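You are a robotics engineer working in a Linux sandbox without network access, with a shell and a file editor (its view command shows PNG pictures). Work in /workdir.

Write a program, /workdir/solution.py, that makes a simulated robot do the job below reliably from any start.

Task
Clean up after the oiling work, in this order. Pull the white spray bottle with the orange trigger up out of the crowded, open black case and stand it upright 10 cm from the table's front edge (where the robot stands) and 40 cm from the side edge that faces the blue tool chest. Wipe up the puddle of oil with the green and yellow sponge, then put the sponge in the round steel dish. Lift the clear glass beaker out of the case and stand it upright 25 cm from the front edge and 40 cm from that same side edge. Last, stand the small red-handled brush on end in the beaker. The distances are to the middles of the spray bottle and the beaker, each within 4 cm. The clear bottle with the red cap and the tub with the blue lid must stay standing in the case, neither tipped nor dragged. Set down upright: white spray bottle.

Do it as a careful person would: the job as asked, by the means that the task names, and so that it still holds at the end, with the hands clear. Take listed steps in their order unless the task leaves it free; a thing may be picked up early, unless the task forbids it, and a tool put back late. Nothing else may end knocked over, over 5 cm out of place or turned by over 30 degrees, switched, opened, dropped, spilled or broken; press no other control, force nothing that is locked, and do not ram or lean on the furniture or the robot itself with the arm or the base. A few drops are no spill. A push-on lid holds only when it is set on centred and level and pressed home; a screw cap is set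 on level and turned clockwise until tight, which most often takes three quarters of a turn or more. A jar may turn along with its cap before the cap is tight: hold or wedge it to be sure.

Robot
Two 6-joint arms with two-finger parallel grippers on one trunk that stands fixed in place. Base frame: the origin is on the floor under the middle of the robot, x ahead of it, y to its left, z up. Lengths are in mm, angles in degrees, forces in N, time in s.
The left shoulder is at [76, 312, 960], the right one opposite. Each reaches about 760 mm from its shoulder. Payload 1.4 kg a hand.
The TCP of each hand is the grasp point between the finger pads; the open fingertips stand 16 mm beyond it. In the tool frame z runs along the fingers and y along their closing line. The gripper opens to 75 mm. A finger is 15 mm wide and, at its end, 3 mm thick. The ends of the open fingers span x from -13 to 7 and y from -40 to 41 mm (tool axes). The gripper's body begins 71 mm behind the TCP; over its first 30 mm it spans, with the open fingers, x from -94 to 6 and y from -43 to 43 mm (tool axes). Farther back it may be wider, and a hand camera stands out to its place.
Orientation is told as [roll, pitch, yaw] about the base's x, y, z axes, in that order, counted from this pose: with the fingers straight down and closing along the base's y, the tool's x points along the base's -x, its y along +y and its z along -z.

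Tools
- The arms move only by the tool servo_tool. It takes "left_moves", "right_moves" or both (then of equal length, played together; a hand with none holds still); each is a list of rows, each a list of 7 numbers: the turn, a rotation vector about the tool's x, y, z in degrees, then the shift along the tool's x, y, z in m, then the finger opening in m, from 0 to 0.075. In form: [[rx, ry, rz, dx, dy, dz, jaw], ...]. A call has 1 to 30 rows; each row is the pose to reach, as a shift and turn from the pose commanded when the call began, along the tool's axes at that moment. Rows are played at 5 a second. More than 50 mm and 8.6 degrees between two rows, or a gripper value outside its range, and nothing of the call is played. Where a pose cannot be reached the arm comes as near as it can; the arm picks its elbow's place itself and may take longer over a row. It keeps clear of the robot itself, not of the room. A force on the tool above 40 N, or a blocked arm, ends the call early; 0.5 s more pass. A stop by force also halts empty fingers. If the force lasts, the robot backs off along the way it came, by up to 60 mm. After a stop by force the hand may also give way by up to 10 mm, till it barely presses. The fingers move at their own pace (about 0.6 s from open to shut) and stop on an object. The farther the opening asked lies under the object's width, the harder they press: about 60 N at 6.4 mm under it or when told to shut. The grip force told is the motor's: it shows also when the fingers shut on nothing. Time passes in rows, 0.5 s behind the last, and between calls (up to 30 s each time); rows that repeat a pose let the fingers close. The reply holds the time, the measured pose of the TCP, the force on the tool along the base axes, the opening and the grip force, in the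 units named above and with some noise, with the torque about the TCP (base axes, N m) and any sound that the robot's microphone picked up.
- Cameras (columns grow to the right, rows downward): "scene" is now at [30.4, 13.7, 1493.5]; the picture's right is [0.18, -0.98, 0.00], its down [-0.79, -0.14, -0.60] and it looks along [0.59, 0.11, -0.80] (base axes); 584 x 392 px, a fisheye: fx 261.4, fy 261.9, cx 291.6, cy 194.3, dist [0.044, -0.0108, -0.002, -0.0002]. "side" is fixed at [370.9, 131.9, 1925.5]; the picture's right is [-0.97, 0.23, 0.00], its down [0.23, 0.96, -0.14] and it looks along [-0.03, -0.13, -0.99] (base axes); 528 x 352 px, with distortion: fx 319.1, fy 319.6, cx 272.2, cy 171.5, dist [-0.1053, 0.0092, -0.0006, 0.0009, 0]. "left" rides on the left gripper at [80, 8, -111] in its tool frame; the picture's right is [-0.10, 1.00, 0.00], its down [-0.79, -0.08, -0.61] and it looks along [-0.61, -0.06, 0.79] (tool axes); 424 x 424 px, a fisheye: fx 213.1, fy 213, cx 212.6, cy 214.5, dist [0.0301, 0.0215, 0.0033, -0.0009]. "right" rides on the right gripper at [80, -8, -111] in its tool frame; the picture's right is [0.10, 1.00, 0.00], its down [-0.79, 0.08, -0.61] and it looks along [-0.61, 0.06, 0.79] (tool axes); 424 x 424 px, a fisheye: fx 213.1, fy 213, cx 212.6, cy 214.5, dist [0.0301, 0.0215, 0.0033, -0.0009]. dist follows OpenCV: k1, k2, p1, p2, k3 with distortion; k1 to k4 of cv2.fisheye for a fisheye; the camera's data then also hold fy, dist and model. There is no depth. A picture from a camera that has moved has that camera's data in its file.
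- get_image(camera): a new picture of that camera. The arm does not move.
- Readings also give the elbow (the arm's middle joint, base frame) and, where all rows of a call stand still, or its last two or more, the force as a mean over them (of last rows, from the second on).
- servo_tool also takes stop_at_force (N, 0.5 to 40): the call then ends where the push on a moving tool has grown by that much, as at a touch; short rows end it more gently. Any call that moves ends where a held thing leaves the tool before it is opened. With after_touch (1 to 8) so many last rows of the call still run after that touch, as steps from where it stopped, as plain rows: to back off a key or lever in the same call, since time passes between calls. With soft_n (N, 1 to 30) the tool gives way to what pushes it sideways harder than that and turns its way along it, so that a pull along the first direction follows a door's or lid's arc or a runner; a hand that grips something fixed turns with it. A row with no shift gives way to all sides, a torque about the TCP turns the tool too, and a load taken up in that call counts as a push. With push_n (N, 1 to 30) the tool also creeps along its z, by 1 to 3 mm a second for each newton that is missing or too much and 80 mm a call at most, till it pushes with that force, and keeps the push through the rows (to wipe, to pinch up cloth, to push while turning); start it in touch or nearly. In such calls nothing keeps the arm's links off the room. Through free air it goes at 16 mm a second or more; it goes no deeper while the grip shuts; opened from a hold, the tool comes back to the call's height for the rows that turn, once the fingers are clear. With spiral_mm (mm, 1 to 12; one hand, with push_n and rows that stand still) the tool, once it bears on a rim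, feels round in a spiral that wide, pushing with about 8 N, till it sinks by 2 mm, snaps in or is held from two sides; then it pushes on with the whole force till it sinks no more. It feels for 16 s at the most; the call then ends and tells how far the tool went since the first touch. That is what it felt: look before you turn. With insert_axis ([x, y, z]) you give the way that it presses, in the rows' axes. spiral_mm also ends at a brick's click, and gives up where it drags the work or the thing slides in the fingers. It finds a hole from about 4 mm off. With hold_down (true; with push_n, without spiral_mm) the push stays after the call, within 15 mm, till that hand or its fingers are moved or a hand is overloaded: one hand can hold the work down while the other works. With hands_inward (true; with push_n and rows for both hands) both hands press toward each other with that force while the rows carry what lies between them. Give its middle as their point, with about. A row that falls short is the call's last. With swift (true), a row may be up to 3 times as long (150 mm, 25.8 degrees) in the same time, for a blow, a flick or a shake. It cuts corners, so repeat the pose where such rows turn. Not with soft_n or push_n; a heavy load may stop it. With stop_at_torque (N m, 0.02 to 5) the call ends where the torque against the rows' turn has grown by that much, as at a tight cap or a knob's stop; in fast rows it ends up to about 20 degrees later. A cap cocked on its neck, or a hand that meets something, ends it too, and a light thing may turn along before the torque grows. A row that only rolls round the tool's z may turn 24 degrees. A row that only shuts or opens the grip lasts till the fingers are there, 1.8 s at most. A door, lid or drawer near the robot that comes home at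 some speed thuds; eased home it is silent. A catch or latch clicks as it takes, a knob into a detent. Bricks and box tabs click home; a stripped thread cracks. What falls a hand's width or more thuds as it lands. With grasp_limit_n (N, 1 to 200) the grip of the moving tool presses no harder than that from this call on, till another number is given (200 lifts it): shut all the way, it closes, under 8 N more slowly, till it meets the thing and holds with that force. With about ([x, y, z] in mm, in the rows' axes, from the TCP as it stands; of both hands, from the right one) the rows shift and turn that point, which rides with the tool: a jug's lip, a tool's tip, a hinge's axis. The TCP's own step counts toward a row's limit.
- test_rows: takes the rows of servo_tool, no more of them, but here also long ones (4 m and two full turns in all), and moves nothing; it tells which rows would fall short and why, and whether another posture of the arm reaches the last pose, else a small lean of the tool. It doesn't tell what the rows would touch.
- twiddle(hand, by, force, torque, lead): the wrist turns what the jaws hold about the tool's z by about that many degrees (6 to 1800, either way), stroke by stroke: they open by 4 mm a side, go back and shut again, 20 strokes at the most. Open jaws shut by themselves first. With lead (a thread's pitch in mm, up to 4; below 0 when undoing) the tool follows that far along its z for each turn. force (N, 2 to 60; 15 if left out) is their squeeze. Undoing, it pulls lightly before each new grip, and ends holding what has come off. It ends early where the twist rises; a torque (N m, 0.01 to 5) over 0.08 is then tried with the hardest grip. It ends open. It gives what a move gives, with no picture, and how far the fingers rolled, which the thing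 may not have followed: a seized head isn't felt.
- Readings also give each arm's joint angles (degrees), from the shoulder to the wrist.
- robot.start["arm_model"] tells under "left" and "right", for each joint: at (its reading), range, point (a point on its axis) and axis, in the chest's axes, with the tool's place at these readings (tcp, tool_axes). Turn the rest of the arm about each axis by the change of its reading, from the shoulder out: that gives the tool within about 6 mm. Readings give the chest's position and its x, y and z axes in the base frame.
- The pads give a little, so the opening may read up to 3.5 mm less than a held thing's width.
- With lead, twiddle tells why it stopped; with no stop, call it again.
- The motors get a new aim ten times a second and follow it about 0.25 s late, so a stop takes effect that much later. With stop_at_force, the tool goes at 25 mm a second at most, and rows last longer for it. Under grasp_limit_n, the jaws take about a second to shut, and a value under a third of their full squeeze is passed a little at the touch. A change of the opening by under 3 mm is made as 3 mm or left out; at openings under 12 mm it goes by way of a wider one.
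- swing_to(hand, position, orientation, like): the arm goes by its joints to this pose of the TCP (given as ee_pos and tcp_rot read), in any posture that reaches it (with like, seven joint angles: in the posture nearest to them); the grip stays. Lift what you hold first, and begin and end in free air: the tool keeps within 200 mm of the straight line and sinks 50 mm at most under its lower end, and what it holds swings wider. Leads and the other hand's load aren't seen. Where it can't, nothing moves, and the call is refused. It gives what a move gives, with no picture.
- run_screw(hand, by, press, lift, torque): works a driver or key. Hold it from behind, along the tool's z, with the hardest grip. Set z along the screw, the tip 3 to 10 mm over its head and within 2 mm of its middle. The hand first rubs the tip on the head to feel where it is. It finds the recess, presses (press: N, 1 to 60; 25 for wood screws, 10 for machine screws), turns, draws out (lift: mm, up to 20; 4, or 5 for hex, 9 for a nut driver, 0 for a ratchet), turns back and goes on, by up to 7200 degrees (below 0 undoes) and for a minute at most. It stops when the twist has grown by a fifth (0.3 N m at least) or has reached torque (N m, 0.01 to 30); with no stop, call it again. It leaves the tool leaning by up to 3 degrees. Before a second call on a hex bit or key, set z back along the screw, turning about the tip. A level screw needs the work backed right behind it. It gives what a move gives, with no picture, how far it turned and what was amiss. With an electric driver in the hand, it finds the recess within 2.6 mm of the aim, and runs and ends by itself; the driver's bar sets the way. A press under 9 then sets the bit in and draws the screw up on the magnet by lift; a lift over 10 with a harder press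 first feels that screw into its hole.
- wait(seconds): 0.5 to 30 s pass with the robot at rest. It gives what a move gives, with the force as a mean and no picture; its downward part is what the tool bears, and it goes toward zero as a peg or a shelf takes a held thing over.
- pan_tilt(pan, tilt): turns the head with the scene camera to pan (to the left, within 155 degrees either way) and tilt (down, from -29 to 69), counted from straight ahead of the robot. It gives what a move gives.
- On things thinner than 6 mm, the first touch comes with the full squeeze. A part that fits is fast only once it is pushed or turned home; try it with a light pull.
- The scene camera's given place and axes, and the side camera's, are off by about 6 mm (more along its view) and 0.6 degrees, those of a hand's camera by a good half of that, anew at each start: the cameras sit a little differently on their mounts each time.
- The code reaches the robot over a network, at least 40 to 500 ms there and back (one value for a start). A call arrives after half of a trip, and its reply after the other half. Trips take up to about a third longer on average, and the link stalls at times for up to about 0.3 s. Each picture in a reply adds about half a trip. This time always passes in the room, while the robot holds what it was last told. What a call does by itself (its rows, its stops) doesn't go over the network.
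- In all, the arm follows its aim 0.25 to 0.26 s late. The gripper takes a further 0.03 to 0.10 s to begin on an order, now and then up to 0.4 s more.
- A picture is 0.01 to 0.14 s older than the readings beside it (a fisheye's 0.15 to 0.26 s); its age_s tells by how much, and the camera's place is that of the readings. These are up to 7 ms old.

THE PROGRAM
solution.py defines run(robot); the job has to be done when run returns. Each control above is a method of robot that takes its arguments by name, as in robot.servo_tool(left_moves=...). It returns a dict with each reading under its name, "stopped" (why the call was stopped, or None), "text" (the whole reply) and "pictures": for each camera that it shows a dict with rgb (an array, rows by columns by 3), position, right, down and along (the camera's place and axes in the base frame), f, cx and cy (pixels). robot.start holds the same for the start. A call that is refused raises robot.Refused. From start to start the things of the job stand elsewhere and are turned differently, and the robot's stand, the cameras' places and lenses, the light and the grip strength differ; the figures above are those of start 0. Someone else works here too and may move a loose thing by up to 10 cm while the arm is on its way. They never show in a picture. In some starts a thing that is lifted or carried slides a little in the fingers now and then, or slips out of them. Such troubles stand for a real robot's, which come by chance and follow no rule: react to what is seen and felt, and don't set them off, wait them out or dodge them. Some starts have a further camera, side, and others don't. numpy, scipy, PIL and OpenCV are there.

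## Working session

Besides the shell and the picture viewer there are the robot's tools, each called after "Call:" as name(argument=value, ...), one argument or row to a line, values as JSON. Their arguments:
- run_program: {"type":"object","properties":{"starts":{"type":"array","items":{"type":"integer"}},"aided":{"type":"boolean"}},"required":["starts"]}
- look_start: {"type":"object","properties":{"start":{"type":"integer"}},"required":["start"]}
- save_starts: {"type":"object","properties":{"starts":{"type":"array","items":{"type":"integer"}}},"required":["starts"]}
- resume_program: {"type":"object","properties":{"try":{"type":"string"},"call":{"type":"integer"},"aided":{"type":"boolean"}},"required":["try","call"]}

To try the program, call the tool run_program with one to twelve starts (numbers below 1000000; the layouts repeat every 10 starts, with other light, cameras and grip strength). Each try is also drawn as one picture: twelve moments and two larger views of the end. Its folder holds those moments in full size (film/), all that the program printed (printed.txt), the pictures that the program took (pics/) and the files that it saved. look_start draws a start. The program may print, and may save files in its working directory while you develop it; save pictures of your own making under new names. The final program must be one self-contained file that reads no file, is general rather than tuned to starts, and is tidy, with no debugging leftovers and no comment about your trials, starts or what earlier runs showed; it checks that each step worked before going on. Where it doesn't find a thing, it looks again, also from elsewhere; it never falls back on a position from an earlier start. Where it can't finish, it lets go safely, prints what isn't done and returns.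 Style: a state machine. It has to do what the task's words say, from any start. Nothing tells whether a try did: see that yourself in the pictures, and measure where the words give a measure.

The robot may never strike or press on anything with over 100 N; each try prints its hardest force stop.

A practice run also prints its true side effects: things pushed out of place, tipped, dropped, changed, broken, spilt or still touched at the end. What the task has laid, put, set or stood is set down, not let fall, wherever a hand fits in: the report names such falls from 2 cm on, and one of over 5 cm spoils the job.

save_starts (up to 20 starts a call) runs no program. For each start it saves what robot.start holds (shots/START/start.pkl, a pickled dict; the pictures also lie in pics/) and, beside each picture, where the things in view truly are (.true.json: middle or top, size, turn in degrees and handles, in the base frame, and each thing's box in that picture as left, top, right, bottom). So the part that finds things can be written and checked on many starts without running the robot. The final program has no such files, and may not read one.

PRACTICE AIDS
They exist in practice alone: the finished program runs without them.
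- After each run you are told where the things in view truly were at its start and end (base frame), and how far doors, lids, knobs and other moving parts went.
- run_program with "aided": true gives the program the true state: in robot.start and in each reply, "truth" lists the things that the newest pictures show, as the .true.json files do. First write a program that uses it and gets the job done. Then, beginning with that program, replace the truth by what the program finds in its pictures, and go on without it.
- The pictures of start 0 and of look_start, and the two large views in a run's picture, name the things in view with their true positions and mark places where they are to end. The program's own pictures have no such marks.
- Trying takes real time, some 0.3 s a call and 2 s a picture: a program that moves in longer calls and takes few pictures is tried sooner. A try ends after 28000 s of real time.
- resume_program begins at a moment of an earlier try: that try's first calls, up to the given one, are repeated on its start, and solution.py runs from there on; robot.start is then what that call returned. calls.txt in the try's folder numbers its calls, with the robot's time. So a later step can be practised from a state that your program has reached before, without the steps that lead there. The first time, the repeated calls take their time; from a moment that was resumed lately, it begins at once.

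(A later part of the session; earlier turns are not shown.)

```bash
cd /workdir && cat src/00_head.py src/10_geom.py src/40_arm.py
```

```text
"""Clean up after the oiling work.

Lengths are in mm, angles in degrees, forces in N. A pose is a 4 x 4 matrix. All places are
told in the frame in which the head camera sees the table; each hand camera is tied to that
frame by the wood grain, which also calibrates its arm.
"""
import enum
import itertools
from collections import Counter
from dataclasses import dataclass, replace
from functools import cached_property

import cv2
import numpy as np
from scipy.spatial.transform import Rotation

TABLE_Z = 740.0
UP = np.array([0.0, 0.0, 1.0])


class Trouble(Exception):
    """A step did not work; the text says why."""


# ------------------------------------------------------------------ geometry

def shift(*offset):
    """The pose that only shifts, by x, y, z or by an array of such offsets."""
    offset = np.asarray(offset[0] if len(offset) == 1 else offset, float)
    pose = np.tile(np.eye(4), offset.shape[:-1] + (1, 1))
    pose[..., :3, 3] = offset
    return pose


def turn(*vector):
    """The pose that only turns, by a rotation vector or by an array of them."""
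    vector = np.asarray(vector[0] if len(vector) == 1 else vector, float)
    pose = shift(np.zeros_like(vector))
    matrices = Rotation.from_rotvec(vector.reshape(-1, 3), degrees=True).as_matrix()
    pose[..., :3, :3] = matrices.reshape(vector.shape + (3,))
    return pose


def position(pose):
    return pose[..., :3, 3]


def rotation_vector(pose):
    vectors = Rotation.from_matrix(pose[..., :3, :3].reshape(-1, 3, 3)).as_rotvec(degrees=True)
    return vectors.reshape(pose.shape[:-2] + (3,))


def invert(pose):
    return np.linalg.inv(pose)


def transform(pose, points):
    """Points (n, 3) carried by one pose or by each of many."""
    return np.asarray(points) @ np.swapaxes(pose[..., :3, :3], -1, -2) + pose[..., None, :3, 3]


def raised(pose, height):
    return shift(0, 0, height) @ pose


def nudged(pose, change):
    """The pose turned about its own place by change[:3] and shifted by change[3:]."""
    result = turn(change[..., :3]) @ pose
    result[..., :3, 3] = position(pose) + change[..., 3:]
    return result


def difference(pose, base):
    """The change that nudges base into pose."""
    return np.concatenate([rotation_vector(pose @ invert(base)),
                           position(pose) - position(base)], -1)


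def line(start, end, step=30.0, step_angle=6.0):
    """Poses on the straight way from start (left out) to end."""
    change = difference(end, start)
    count = int(max(1, np.ceil(norm(change[3:]) / step), np.ceil(norm(change[:3]) / step_angle)))
    return nudged(np.tile(start, (count, 1, 1)), np.arange(1, count + 1)[:, None] / count * change)


def on_table(x, y, yaw=0.0):
    """The pose of a thing that stands on the table."""
    x, y, yaw = np.broadcast_arrays(x, y, yaw)
    return shift(np.stack([x, y, np.full(x.shape, TABLE_Z)], -1)) @ turn(yaw[..., None] * UP)


FINGERS_DOWN = turn(0, 180, 0)


def tool_pose(place, yaw=0.0, lean=0.0):
    """Fingers down at a place, closing level; a positive lean points them towards the yaw."""
    return shift(place) @ turn(0, 0, yaw) @ turn(0, -lean, 0) @ FINGERS_DOWN


def yaw_of(pose):
    return np.degrees(np.arctan2(pose[..., 1, 0], pose[..., 0, 0]))


def heading(vector):
    return float(np.degrees(np.arctan2(vector[1], vector[0])))


def wrap(angle, period=360.0):
    return (angle + period / 2) % period - period / 2


def norm(vector):
    return np.linalg.norm(vector, axis=-1)


def grid(*axes):
    """All combinations of the given values, along a new last axis."""
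    return np.stack(np.meshgrid(*axes, indexing="ij"), -1).astype(float)


def at_height(places, z):
    return np.concatenate([places, np.full(places.shape[:-1] + (1,), float(z))], -1)


def circle(radius, z, count=24, centre=(0, 0)):
    angles = np.linspace(0, 2 * np.pi, count, endpoint=False)
    return at_height(centre + radius * np.stack([np.cos(angles), np.sin(angles)], -1), z)


# ------------------------------------------------------------------ arms

OPEN = 75.0


def skew(vector):
    return np.swapaxes(np.cross(vector[..., None, :], np.eye(3)), -1, -2)


def finger_points(jaw):
    """Points on the outline of both fingers, in tool axes."""
    points = []
    for z, back, thickness in ((16, -7, 3), (8, -14, 4), (0, -21, 6), (-16, -36, 11),
                               (-33, -52, 18), (-50, -76, 30), (-62, -100, 37)):
        for x in np.linspace(back, 6, 2 + (6 - back) // 22):
            points += [(x, side * (jaw / 2 + depth), z) for side in (-1, 1) for depth in (0, thickness)]
    return np.array(points, float)


# The rest of the hand as balls (x, y, z, radius) in tool axes: body, motor, camera and its stalk.
HAND_BALLS = np.array(
    [(x, y, -75, 13) for x in (-88, -60, -33, -6) for y in (-33, 0, 33)]
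    + [(-44, 0, -112, 32), (-44, 0, -150, 36), (85, 0, -116, 24), (25, 0, -118, 12), (52, 0, -118, 12)],
    float)
PALM = patch([-100, -45, 6], [-50, -25, 0, 25, 50], [-62, -110])


@dataclass(frozen=True, eq=False)
class Load:
    """A thing in a hand; grip is the tool's pose in the thing's frame."""
    kind: Kind
    grip: np.ndarray

    @property
    def points(self):
        return transform(invert(self.grip), self.kind.hull)


class Chain:
    """The kinematics of one arm, for many postures at a time."""

    def __init__(self, model, chest):
        moving = [index for index, (low, high) in enumerate(model["range"]) if high > low]
        self.moving = moving
        self.rest = np.array(model["at"], float)[moving]
        self.low, self.high = np.array(model["range"], float)[moving].T
        self.points = transform(chest, np.array(model["point"], float)[moving])
        axes = np.array(model["axis"], float)[moving] @ chest[:3, :3].T
        self.axes = axes / norm(axes)[:, None]
        self.tool = chest @ shift(model["tcp"]) @ turn(rotation_vector(np.array(model["tool_axes"]).T))
        # Below this the elbow is so straight that the hand can no longer be steered well.
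        self.low[2] = 20.0

    def forward(self, joints):
        """The tool's pose, and a point and the axis of each joint."""
        angles = np.radians(joints - self.rest)[..., None, None]
        cross = skew(self.axes)
        links = shift(np.zeros(joints.shape + (3,)))
        links[..., :3, :3] += np.sin(angles) * cross + (1 - np.cos(angles)) * cross @ cross
        links[..., :3, 3] = self.points - (links[..., :3, :3] @ self.points[..., None])[..., 0]
        for index in range(1, 6):
            links[..., index, :, :] = links[..., index - 1, :, :] @ links[..., index, :, :]
        points = (links[..., :3, :3] @ self.points[..., None])[..., 0] + position(links)
        return links[..., 5, :, :] @ self.tool, points, (links[..., :3, :3] @ self.axes[..., None])[..., 0]

    def jacobian(self, joints):
        """The tool's pose, and how a degree at each joint nudges it."""
        pose, points, axes = self.forward(joints)
        swing = np.radians(np.cross(axes, position(pose)[..., None, :] - points))
        return pose, np.swapaxes(np.concatenate([axes, swing], -1), -1, -2)

    def azimuth(self, place):
        """The direction in which a place lies from the shoulder."""
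        offset = place[..., :2] - self.points[0, :2]
        return np.degrees(np.arctan2(offset[..., 1], offset[..., 0]))

    def posture(self, azimuth, *others):
        """Joint angles with the arm pointing in a direction."""
        first = np.asarray(azimuth, float) * np.sign(self.axes[0, 2])
        return np.stack(np.broadcast_arrays(first, *others), -1).astype(float)

    def inverse(self, poses, joints=None):
        """Joint angles for poses, and their least distance from a limit (below 0: out of reach)."""
        if joints is None:
            joints = self.posture(self.azimuth(position(poses @ shift(-44, 0, -166))), 25, 90, 40, 90, 0)
        weights = np.array([3.0, 3.0, 3.0, 1.0, 1.0, 1.0])
        for _ in range(25):
            pose, jacobian = self.jacobian(joints)
            miss = difference(poses, pose) * weights
            if norm(miss).max() < 0.2:
                break
            jacobian = jacobian * weights[:, None]
            square = np.swapaxes(jacobian, -1, -2) @ jacobian + 0.03 * np.eye(6)
            step = np.linalg.solve(square, np.swapaxes(jacobian, -1, -2) @ miss[..., None])[..., 0]
            step *= 25 / np.maximum(abs(step).max(-1, keepdims=True), 25)
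            joints = np.clip(joints + step, self.low, self.high)
        return joints, np.where(norm(miss) < 1.0, self.margin(joints), -norm(miss))

    def margin(self, joints):
        """How far the joints are from their limits; the elbow is to keep more distance."""
        return (np.minimum(joints - self.low, self.high - joints) * [1, 1, 0.4, 1, 1, 1]).min(-1)

    def balls(self, joints):
        """Wrist, forearm and upper arm as balls (x, y, z, radius)."""
        points = self.forward(joints)[1]
        shoulder, elbow, wrist, swivel = (points[..., index, :] for index in range(1, 5))
        centres = [swivel, (swivel + wrist) / 2, (shoulder + elbow) / 2]
        centres += [elbow + part * (wrist - elbow) for part in np.linspace(0, 1, 6)]
        return at_height(np.stack(centres, -2), 45)


class Calibration:
    """A Kalman filter for how the hand and its camera truly lie against the readings.

    Its state holds an offset for each joint, a nudge of the whole arm and one of the camera.
    """

    PIVOT = np.array([450.0, 0.0, TABLE_Z])

    def __init__(self, chain):
        self.chain = chain
        self.state = np.zeros(18)
        self.spread = np.diag(np.array([1, 1, 1, 3, 3, 3] + [0.7] * 3 + [12] * 3
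                                       + [0.3] * 3 + [2.5] * 3) ** 2)
        self.fixes = 0

    def _hand_effect(self, joints):
        pose, jacobian = self.chain.jacobian(joints)
        whole = np.tile(np.eye(6), pose.shape[:-2] + (1, 1))
        whole[..., 3:, :3] = -np.radians(skew(position(pose) - self.PIVOT))
        return np.concatenate([jacobian, whole], -1)

    def error(self, joints):
        """The nudge from the tool's reading to its true pose."""
        return self._hand_effect(joints) @ self.state[:12]

    def mount(self, state=None):
        """The camera's displacement, in tool axes."""
        return nudged(np.eye(4), (self.state if state is None else state)[12:])

    def _update(self, effect, surprise, noise):
        gain = self.spread @ effect.T @ np.linalg.inv(effect @ self.spread @ effect.T + noise)
        self.state = self.state + gain @ surprise
        self.spread = self.spread - gain @ effect @ self.spread

    def learn_pose(self, joints, expected, seen, uncertainty):
        """Take in that the camera, expected at one pose, was found at another."""
        self.spread[:6, :6] += np.diag([0.06, 0.06, 0.06, 0.15, 0.15, 0.15]) ** 2
        tool = self.chain.forward(joints)[0]
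        to_camera = np.eye(6)
        to_camera[3:, :3] = -np.radians(skew(position(expected) - position(tool)))
        effect = to_camera @ np.hstack([self._hand_effect(joints), np.kron(np.eye(2), tool[:3, :3])])
        noise = 4 * uncertainty + np.diag([0.15] * 3 + [0.7] * 3) ** 2
        self._update(effect, difference(seen, expected), noise)
        self.fixes += 1

    def learn_mount(self, view, camera, jaw):
        """Take in where the fingertips show; camera is its nominal pose in tool axes."""
        for side in (-1, 1):
            tip = np.array([6, side * (jaw / 2 + 1.5), 16])
            expected = view.project(tip, self.mount() @ camera)
            seen = view.fingertip(expected)
            if seen is None:
                continue
            effect = np.stack([view.project(tip, self.mount(self.state + unit) @ camera) - expected
                               for unit in np.eye(18)], 1)
            noise = 1.5 ** 2 * np.eye(2)
            surprise = seen - expected
            if surprise @ np.linalg.solve(effect @ self.spread @ effect.T + noise, surprise) < 11:
                self._update(effect, surprise, noise)


class Link:
    """The robot together with its newest readings."""

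    def __init__(self, robot):
        self.robot = robot
        self.readings = robot.start

    def call(self, control, **arguments):
        try:
            reply = getattr(self.robot, control)(**arguments)
        except self.robot.Refused as refusal:
            raise Trouble(f"{control} was refused: {refusal}") from refusal
        if "left_ee_pos" in reply:
            self.readings = reply
        return reply

    def picture(self, camera):
        return View(self.call("get_image", camera=camera)["pictures"][camera])


class Arm:
    """One arm, moved by true poses."""

    def __init__(self, link, name):
        self.link, self.name = link, name
        start = link.readings
        chest = shift(start["chest position"]) @ turn(rotation_vector(np.array(start["chest axes"]).T))
        self.chain = Chain(start["arm_model"][name], chest)
        self.calibration = Calibration(self.chain)
        self.jaw = OPEN
        self.load = None
        outwards = 1 if name == "left" else -1
        self.parked = self.chain.posture(65 * outwards, -10, 90, 70, 90, 0)

    def read(self, what):
        return np.array(self.link.readings[f"{self.name}_{what}"], float)

    @property
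    def joints(self):
        return self.read("joint angles")[self.chain.moving]

    @property
    def reading(self):
        angles = Rotation.from_euler("xyz", self.read("tcp_rot"), degrees=True)
        return shift(self.read("ee_pos")) @ turn(angles.as_rotvec(degrees=True)) @ FINGERS_DOWN

    @property
    def pose(self):
        return nudged(self.reading, self.calibration.error(self.joints))

    def pose_at(self, joints):
        return nudged(self.chain.forward(joints)[0], self.calibration.error(joints))

    def as_read(self, poses, joints):
        return nudged(poses, -self.calibration.error(joints))

    def solve(self, poses):
        """Joint angles for true poses, and their margins."""
        joints = self.chain.inverse(poses)[0]
        return self.chain.inverse(self.as_read(poses, joints), joints)

    def eased(self, pose, height):
        """A pose, leaned outwards about a point this far below it until the wrist can take it."""
        pivot = position(pose) - height * UP
        axis = transform(turn(self.chain.azimuth(pivot) * UP), [[0, -1, 0]])[0]
        poses = shift(pivot) @ turn(np.arange(0, 16, 1.5)[:, None] * axis) @ shift(-pivot) @ pose
        return poses[np.minimum(self.solve(poses)[1], 4).argmax()]

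    def play(self, readings, hold=1, **options):
        """Play poses, given as they are to read, one a row."""
        for first in range(0, len(readings), 22):
            run_up = line(self.reading, readings[first], 45, 8)
            steps = invert(self.reading) @ np.concatenate([run_up, readings[first + 1:first + 22]])
            rows = [[*rotation_vector(step), *position(step) / 1000, self.jaw / 1000] for step in steps]
            rows = np.array(rows + rows[-1:] * hold).round(5).tolist()
            stopped = self.link.call("servo_tool", **{f"{self.name}_moves": rows}, **options)["stopped"]
            if stopped:
                raise Trouble(f"a move of the {self.name} arm was stopped: {stopped}")

    def follow(self, target, step=30.0):
        """Go straight to a true pose."""
        poses = line(self.pose, target, step)
        joints, margins = self.solve(poses)
        if margins.min() < -12:
            raise Trouble(f"the {self.name} arm cannot reach along its way")
        self.play(self.as_read(poses, joints))

    def sweep(self, postures, step=36.0):
        """Go through a close series of postures."""
        poses = self.chain.forward(postures)[0]
        changes = difference(poses[1:], poses[:-1])
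        rows = np.maximum(norm(changes[:, 3:]), 5.5 * norm(changes[:, :3])) / step + 1e-6
        rows = np.concatenate([[0], rows.cumsum()])
        marks = np.linspace(0, rows[-1], int(rows[-1]) + 2)
        marks = np.sort(np.concatenate([marks[1:], (marks[[0, -2]] + marks[[1, -1]]) / 2]))
        joints = np.stack([np.interp(marks, rows, angles) for angles in postures.T], 1)
        self.play(self.chain.forward(joints)[0])

    def settle(self, target, tolerance=1.5):
        """Correct what sag and friction have left of the way to a pose."""
        for _ in range(3):
            miss = difference(target, self.pose)
            if norm(miss[3:]) < tolerance and norm(miss[:3]) < 1.0:
                break
            self.follow(target, step=10)

    def creep(self, target, step=14.0, tolerance=1.5):
        """Go straight to a pose in short calls, each making up for what the last one missed."""
        for pose in line(self.pose, target, step):
            self.follow(pose, step=8)
        self.settle(target, tolerance)

    def descend(self, target):
        """Creep to a pose with open fingers, but back off if they land on something."""
        for pose in [*line(self.pose, target, 14), target]:
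            self.follow(pose, step=8)
            miss = position(pose) - position(self.pose)
            if norm(miss) > (9 if pose is target else 20):
                self.follow(shift(-2 * miss) @ self.pose)
                raise Trouble(f"the {self.name} hand is held back")
        self.settle(target, 2.2)

    def set_jaw(self, jaw, **options):
        self.jaw = jaw
        self.play(self.reading[None], hold=4, **options)

    def look(self, table):
        """A picture from the hand, posed by the wood grain or else by the calibration."""
        view = self.link.picture(self.name)
        calibration = self.calibration
        _before = self.pose #DEV
        camera = invert(self.reading) @ view.pose
        view.pose = self.pose @ calibration.mount() @ camera
        gap = float(self.read("finger_gap"))
        if gap > self.jaw - 2 and self.jaw > 30:
            calibration.learn_mount(view, camera, gap)
        view.pose = self.pose @ calibration.mount() @ camera
        fingers = finger_points(gap)
        for part in (fingers[fingers[:, 1] < 0], fingers[fingers[:, 1] > 0], PALM):
            view.hide(transform(self.pose, part))
        if self.load and not self.load.kind.glass:
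            view.hide(transform(self.pose, self.load.points))
        found = table.register(view, search=False) if calibration.fixes else None
        found = found or table.register(view, search=True)
        if found:
            calibration.learn_pose(self.joints, view.pose, *found)
        view.pose = self.pose @ calibration.mount() @ camera
        view.registered = found is not None
        keep('view', pose=view.pose, open=view.open > 0, tool=self.pose, load=self.load and self.load.kind.name) #DEV
        note(self.name, 'look', view.registered, np.array(getattr(view, 'match', [0, 0, 0])) * [100, 10, .001], 'jump', difference(self.pose, _before)) #DEV
        return view
```

```bash
cd /workdir && cat src/50_plan.py src/55_bench.py src/70_machine.py
```

```text
# ------------------------------------------------------------------ planning

SHOULDERS = np.array([[60.0, 300.0, 940.0], [60.0, -300.0, 940.0]])
CLUTTER = 22.0


def shortfall(value, wanted):
    """0 from the wanted value on, growing to 1 at zero."""
    return np.maximum(1 - value / wanted, 0) ** 2


class Planner:
    """Rates poses of one arm and finds its ways between the things and the other arm."""

    def __init__(self, arm, other, things, jaw=None, load=None):
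        self.arm, self.things, self.load = arm, things, load
        self.other = np.vstack([other.chain.balls(other.joints),
                                self._hand(other.pose, other.jaw, other.load)])
        self.jaw = arm.jaw if jaw is None else jaw

    @staticmethod
    def _hand(poses, jaw, load):
        balls = [at_height(finger_points(jaw), 0), HAND_BALLS]
        balls = np.vstack(balls + [at_height(load.points, 0)] if load else balls)
        centres = transform(poses, balls[:, :3])
        return np.concatenate([centres, np.broadcast_to(balls[:, 3:], centres[..., :1].shape)], -1)

    def clearance(self, joints, working=False):
        """The room round the arm; working fingers and their load may come down to the table."""
        poses = self.arm.pose_at(joints)
        hand = self._hand(poses, self.jaw, self.load)
        balls = np.concatenate([hand, self.arm.chain.balls(joints)], -2)
        centres, radii = balls[..., :3], balls[..., 3]
        height = centres[..., 2] - radii - TABLE_Z
        gaps = [np.where(radii > 0, height - 10, np.inf) if working else height - CLUTTER]
        gaps += [thing.distance(centres) - radii for thing in self.things]
        gaps += [norm(centres - ball[:3]) - ball[3] - radii - 20 for ball in self.other[::4]]
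        gaps.append(norm(centres[..., :2]) - radii - 150)
        gaps = [np.min(gaps, (0, -1))]
        gaps += [(norm(hand[..., :3] - shoulder) - hand[..., 3] - 105).min(-1) for shoulder in SHOULDERS]
        return np.min(gaps, 0)

    def rate(self, poses, room=30.0, working=True, near=None):
        """How awkward each pose is; infinite where it is out of reach or touches something.

        With near, a posture, it also counts how far the joints have to turn from there.
        """
        joints, margins = self.arm.solve(poses)
        costs = np.full(margins.shape, np.inf)
        reached = margins > 2.5
        gaps = self.clearance(joints[reached], working)
        costs[reached] = np.where(gaps > room / 7, 2 * shortfall(gaps, room)
                                  + shortfall(margins[reached], 18), np.inf)
        return costs if near is None else costs + (norm(joints - near) / 150) ** 2

    def _bent_way(self, postures_of, spread, length):
        """The postures of the direct way, bent by a few sine waves until it is clear."""
        parts = np.linspace(0, 1, int(np.clip(length / 18, 6, 40)))[:, None]
        waves = np.sin(np.pi * parts * [1, 2, 3]) / [1, 2, 3]
        random = np.random.default_rng(0)
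        bends = np.zeros((1, 3, len(spread)))
        for attempt in range(9):
            joints, margins = postures_of(parts, waves @ bends)
            gaps = self.clearance(joints)
            wanted = np.minimum(30, np.minimum(gaps[0, 0] + length * parts / 3,
                                               gaps[0, -1] + length * (1 - parts) / 3))[:, 0]
            lack = np.maximum(wanted - gaps, 0) + 3 * np.maximum(np.minimum(margins[0, 0], 2) - margins, 0)
            costs = (lack ** 2).mean(1) + 2 * ((bends / spread) ** 2).sum((1, 2))
            best = costs.argmin()
            if lack[best].max() < 4 + attempt:
                break
            bends = bends[best] + spread * 0.8 ** attempt * random.normal(size=(40, 3, len(spread))) \
                * np.linspace(0, 1, 40)[:, None, None]
        note('way', attempt, 'len', round(length), 'lack', lack[best].max().round(1), 'gap', gaps[best].min().round(1), 'margin', margins[best].min().round(1)) #DEV
        if (gaps[best] < np.minimum(wanted - 5, 8)).any() or margins[best].min() < min(margins[0, 0], 0) - 1:
            raise Trouble(f"the {self.arm.name} arm has no clear way")
        return joints[best]

    def way_to_posture(self, goal):
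        """A way by the joints."""
        start, chain = self.arm.joints, self.arm.chain

        def postures_of(parts, bends):
            joints = start + parts * (goal - start) + bends
            return joints, chain.margin(joints)

        poses = chain.forward(np.linspace(start, goal, 8))[0]
        length = norm(np.diff(transform(poses, HAND_BALLS[:, :3]), axis=0)).sum(0).max()
        return self._bent_way(postures_of, np.array([14.0, 14, 14, 14, 10, 14]), length)

    def level_way(self, goal):
        """A way on which the load stays upright and low."""
        start = self.arm.pose
        change = difference(goal, start)

        def postures_of(parts, bends):
            return self.arm.solve(nudged(start, parts * change + bends))

        length = norm(change[3:]) + 2 * norm(change[:3])
        return self._bent_way(postures_of, np.array([2.0, 2, 12, 40, 40, 8]), length)
# ------------------------------------------------------------------ the bench

SPOTS = {SPRAY: (100, 400), BEAKER: (250, 400)}
CONTAINERS = {SPONGE: DISH, BRUSH: BEAKER}
FLOORS = {CASE: 3.0, DISH: 14.0}
OPAQUE = (SPRAY, BOTTLE, TUB, SPONGE)
SHARING = ({SPONGE, DISH}, {BRUSH, BEAKER}, {UPRIGHT_BRUSH, BEAKER})


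class Bench:
    """What is known of the table: the things on it, the puddle and the bare wood."""

    def __init__(self, views):
        self.table = Table(views)
        keep('table', corner=self.table.corner) #DEV
        self.things = {}
        for kind in (CASE, BOTTLE, SPRAY, TUB, SPONGE, BRUSH, DISH):
            self.sight(kind, views)
        if CASE not in self.things:
            raise Trouble("the case is not in sight")
        oil = cv2.morphologyEx(self.oil_in(views), cv2.MORPH_OPEN, disc(3))
        count, labels, stats, _ = cv2.connectedComponentsWithStats(oil)
        if count < 2:
            raise Trouble("the puddle is not in sight")
        self.puddle = (labels == 1 + stats[1:, 4].argmax()).astype(np.uint8)
        bare = self.table.wood | (cv2.dilate(self.puddle, disc(5)) > 0)
        for kind in {SPONGE, BRUSH} & set(self.things):
            bare |= self.things[kind].distance(self.table.CELLS + 5 * UP) < 22
        bare &= self.table.inside > 0
        self.room = cv2.distanceTransform(bare.astype(np.uint8), cv2.DIST_L2, 5) * self.table.STEP

    def floor(self, kind, place):
        """How far over the table a thing stands at a place."""
        for holder, height in FLOORS.items():
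            if holder is not kind and holder in self.things:
                if self.things[holder].distance(at_height(place, TABLE_Z + 26)) < -1:
                    return height
        return 0.0

    def _screen(self, views, kind=None):
        bodies = [transform(thing.pose, slab) for thing in self.things.values()
                  if thing.kind in OPAQUE and thing.kind is not kind for slab in thing.kind.slabs]
        for view in views:
            view.screen(bodies)

    def sight(self, kind, views, around=None, within=130.0):
        """Locate a thing, anywhere or around a place; tells whether it was found."""
        known, places = self.things.get(kind), self.table.places
        if around is not None:
            places = places[norm(places - around) < within]
        for other in self.things.values():
            if CASE not in (kind, other.kind) and other is not known and {kind, other.kind} not in SHARING:
                places = places[other.distance(at_height(places, TABLE_Z + 8)) > 12]
        if not len(places):
            return False
        self._screen(views, kind)
        floor = 0.0 if around is None else self.floor(kind, around)
        thing = locate(kind, views, places, floor)
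        if self.floor(kind, thing.place) != floor:
            nearest = places[np.argsort(norm(places - thing.place))[:180]]
            thing = locate(kind, views, nearest, self.floor(kind, thing.place))
        note('sight', kind.name, round(thing.score, 2), thing.place, yaw_of(thing.pose).round(), 'err', _error(self, thing)) #DEV
        if known and kind.period == 180 and abs(wrap(yaw_of(thing.pose) - yaw_of(known.pose))) > 90:
            thing = replace(thing, pose=thing.pose @ turn(0, 0, 180))
        if thing.score < kind.enough * (0.8 if known and thing.agrees(known) else 1.0):
            return False
        self.things[kind] = thing
        return True

    def refresh(self, kind, views):
        """Locate a thing near where it was; tells whether it was found."""
        return kind in self.things and self.sight(kind, views, self.things[kind].place)

    def gap_in_case(self):
        """The middle of the room that the opaque things leave in the case."""
        points = transform(self.things[CASE].pose, patch(np.arange(-55, 56, 5), np.arange(-105, 106, 5), 45))
        room = np.full(len(points), 50.0)
        for kind in {BOTTLE, SPRAY, TUB} & set(self.things):
            room = np.minimum(room, self.things[kind].distance(points))
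        return points[room > room.max() - 10].mean(0)

    def oil_in(self, views):
        """The cells of the table that show oil."""
        cells = self.table.CELLS
        self._screen(views)
        oil = blur(np.mean([colour_cue(view, "oil", cells)[0] for view in views], 0), 0.6) > 0.4
        oil &= (self.table.inside > 5) & (cells[..., 0] < 750)
        for thing in self.things.values():
            oil &= thing.distance(cells + 5 * UP) > 12
        return oil.astype(np.uint8)

    def oil_left(self, view):
        """The places in and round the puddle that still show oil; None if it is partly hidden."""
        cells = self.table.CELLS
        left = cells[(self.oil_in([view]) & cv2.dilate(self.puddle, disc(7))) > 0]
        note('oil', len(left), colour_cue(view, "oil", cells[self.puddle > 0])[1].mean()) #DEV
        if len(left) >= 5:
            return left
        return left[:0] if colour_cue(view, "oil", cells[self.puddle > 0])[1].mean() > 0.9 else None

    def target(self, kind):
        """The place where a thing belongs."""
        return self.table.spot(*SPOTS[kind]) if kind in SPOTS else self.things[CONTAINERS[kind]].place

    def in_place(self, kind):
        """Whether the spray bottle, the beaker or the sponge was last seen where it belongs."""
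        return kind in self.things and norm(self.things[kind].place - self.target(kind)) < 26

    def sponge_in_dish(self, view):
        """Whether the sponge shows in the dish's mouth, whichever way up it lies."""
        points = patch(np.arange(-60, 61, 5), np.arange(-60, 61, 5), 44)
        points = transform(self.things[DISH].pose, points[norm(points[:, :2]) < 60])
        note('sponge in dish', view.at(view.layers["foam"], points).mean().round(2)) #DEV
        return view.at(view.layers["foam"], points).mean() > 0.15

    def brush_stands(self, views):
        """Whether all views show the red handle at the same places in the beaker's mouth."""
        points = patch(np.arange(-32, 33, 4), np.arange(-32, 33, 4), np.arange(98, 130, 4))
        points = transform(self.things[BEAKER].pose, points[norm(points[:, :2]) < 33])
        red = np.min([view.at(view.layers["red"], points) for view in views], 0) > 0.4
        note('brush stands', red.sum()) #DEV
        return red.sum() >= 8

    def goals(self, kind):
        """The poses in which a thing may be set down where it belongs, with a cost for each."""
        if kind is BRUSH:
            tilts, pivot, stance = (-12, 0, 12), 44, turn(0, 90, 0) @ shift(-43, 0, -6)
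        elif kind is SPONGE:
            tilts, pivot, stance = (-16, -8, 0, 8, 16), 12, np.eye(4)
        else:
            tilts, pivot, stance = (0,), 0, np.eye(4)
        yaws, tilts = grid(np.arange(0, 360, 15), tilts).reshape(-1, 2).T
        pivots = raised(on_table(*self.target(kind), yaws), pivot)
        return pivots @ turn(tilts[:, None] * [0, 1, 0]) @ stance, abs(tilts) / 24

    def free_poses(self, kind, around):
        """Poses near a place in which a thing would rest on bare wood, with a cost for each."""
        offsets = np.arange(-180, 181, 30)
        x, y, yaws = grid(offsets, offsets, np.arange(0, 360, 20)).reshape(-1, 3).T
        poses = on_table(around[0] + x, around[1] + y, yaws)
        points = transform(poses, kind.hull)
        room = [sample(self.room, self.table.cell(points))]
        room += [thing.distance(points) - 10 for thing in self.things.values()]
        room = np.min(room, (0, -1))
        costs = 2 * shortfall(room, 35) + (np.hypot(x, y) / 250) ** 2
        best = np.argsort(np.where(room > 8, costs, np.inf))[:min(300, (room > 8).sum())]
        return poses[best], costs[best]


# ------------------------------------------------------------------ the state machine

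class State(enum.Enum):
    SURVEY = "find the table and the things on it"
    SCAN_CASE = "find the things in the case"
    SPRAY = "stand the spray bottle at its place"
    WIPE = "wipe up the oil"
    SPONGE = "put the sponge in the dish"
    BEAKER = "stand the beaker at its place"
    BRUSH = "stand the brush in the beaker"
    INSPECT = "check that all of it still holds"
    RECOVER = "get clear after a trouble"
    GIVE_UP = "let go safely"
    END = "end"


STEPS = list(State)[:list(State).index(State.RECOVER)]
ATTEMPTS = 6


class Machine:
    """Works through the steps in their order; a step counts as done once it is seen to be."""

    def __init__(self, robot):
        self.job = Job(robot)
        self.due = set(STEPS)
        self.failures = Counter()
        self.wiped = False
        self.inspected = False

    def run(self):
        state = State.SURVEY
        while state is not State.END:
            self.job.variety = 0.3 * self.failures[state]
            note('STATE', state.name, round(self.job.link.readings['t'])) #DEV
            self.due.discard(state)
            try:
                getattr(self, state.name.lower())()
                state = State.END if state is State.GIVE_UP else self.next_step()
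            except Trouble as trouble:
                print(f"Trying to {state.value}: {trouble}.")
                note('TROUBLE', trouble) #DEV
                state = self.after_trouble(state)
        for step in sorted(self.due, key=STEPS.index):
            print(f"Not done: {step.value}.")

    def next_step(self):
        return next((step for step in STEPS if step in self.due), State.END)

    def after_trouble(self, state):
        self.failures[state] += 1
        if state in STEPS:
            self.due.add(state)
        if state is State.GIVE_UP:
            return State.END if self.failures[state] >= 2 else State.GIVE_UP
        return State.RECOVER if self.failures[state] < ATTEMPTS else State.GIVE_UP

    def survey(self):
        self.job.survey(pan=(0, -10, 10)[self.failures[State.SURVEY] % 3])

    def scan_case(self):
        self.job.look_into_case()

    def _stand(self, kind):
        job, arm = self.job, self.job.left
        job.park(job.right)
        if not arm.load:
            job.find(arm, kind)
        if not job.bench.in_place(kind):
            job.bring(arm, kind)
            if not job.bench.refresh(kind, [arm.look(job.bench.table)]):
                job.find(arm, kind)
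        if not job.bench.in_place(kind):
            raise Trouble(f"the {kind.name} is not where it belongs")

    def spray(self):
        self._stand(SPRAY)

    def wipe(self):
        job, arm = self.job, self.job.right
        job.park(job.left)
        if DISH not in job.bench.things:
            job.find(arm, DISH)
        oil = job.look_for_oil(arm) if self.wiped else job.bench.table.CELLS[job.bench.puddle > 0]
        for _ in range(4):
            if not len(oil):
                return
            if not arm.load:
                self.due.add(State.SPONGE)
                job.find(arm, SPONGE)
                job.take(arm, SPONGE)
            job.wipe(arm, oil)
            self.wiped = True
            oil = job.look_for_oil(arm)
        if len(oil):
            raise Trouble("oil is left on the table")

    def sponge(self):
        job, arm = self.job, self.job.right
        job.park(job.left)
        if self.failures[State.SPONGE] or not arm.load:
            job.find(arm, DISH)
        if not arm.load:
            if job.bench.sponge_in_dish(arm.look(job.bench.table)):
                return
            job.find(arm, SPONGE)
        job.bring(arm, SPONGE)
        view = arm.look(job.bench.table)
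        job.bench.refresh(SPONGE, [view])
        if not job.bench.sponge_in_dish(view):
            raise Trouble("the sponge is not in the dish")

    def beaker(self):
        self._stand(BEAKER)

    def brush(self):
        job, arm, bench = self.job, self.job.right, self.job.bench
        job.park(job.left)
        if UPRIGHT_BRUSH not in bench.things:
            if self.failures[State.BRUSH]:
                job.find(job.left, BEAKER)
                job.park(job.left)
            if not bench.in_place(BEAKER):
                if arm.load:
                    job.set_aside(arm)
                self.due |= {State.BEAKER, State.BRUSH}
                return
            if not arm.load:
                job.find(arm, BRUSH)
            job.bring(arm, BRUSH)
        views = [job.overview()]
        views.append(job.view_from_hand(job.left, position(bench.things[BEAKER].pose) + 90 * UP))
        if not bench.refresh(BEAKER, views[1:]):
            job.find(job.left, BEAKER)
        if not bench.brush_stands(views):
            bench.things.pop(UPRIGHT_BRUSH, None)
            raise Trouble("the brush does not stand in the beaker")

    def inspect(self):
        job, bench = self.job, self.job.bench
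        views = [job.overview()]
        if self.inspected:
            return
        self.inspected = True
        bench.refresh(DISH, views)
        if not (bench.refresh(SPRAY, views) and bench.in_place(SPRAY)):
            self.due.add(State.SPRAY)
        if not bench.sponge_in_dish(views[0]):
            self.due.add(State.SPONGE)
        oil = bench.oil_left(views[0])
        if oil is None or len(oil):
            self.due.add(State.WIPE)
        if self.due:
            self.due.add(State.INSPECT)

    def recover(self):
        job = self.job
        if job.bench is None:
            return
        for arm in job.arms:
            if arm.load and not job.holds(arm):
                job.let_go(arm)
            elif job.planner(arm).clearance(arm.joints) < 10:
                job.rise(arm, 30 if arm.load else 60)
            if not arm.load:
                arm.jaw = OPEN

    def give_up(self):
        job = self.job
        if job.bench is None:
            return
        self.recover()
        for arm in job.arms:
            if arm.load:
                job.set_aside(arm)
            job.park(arm)


def run(robot):
    Machine(robot).run()
```

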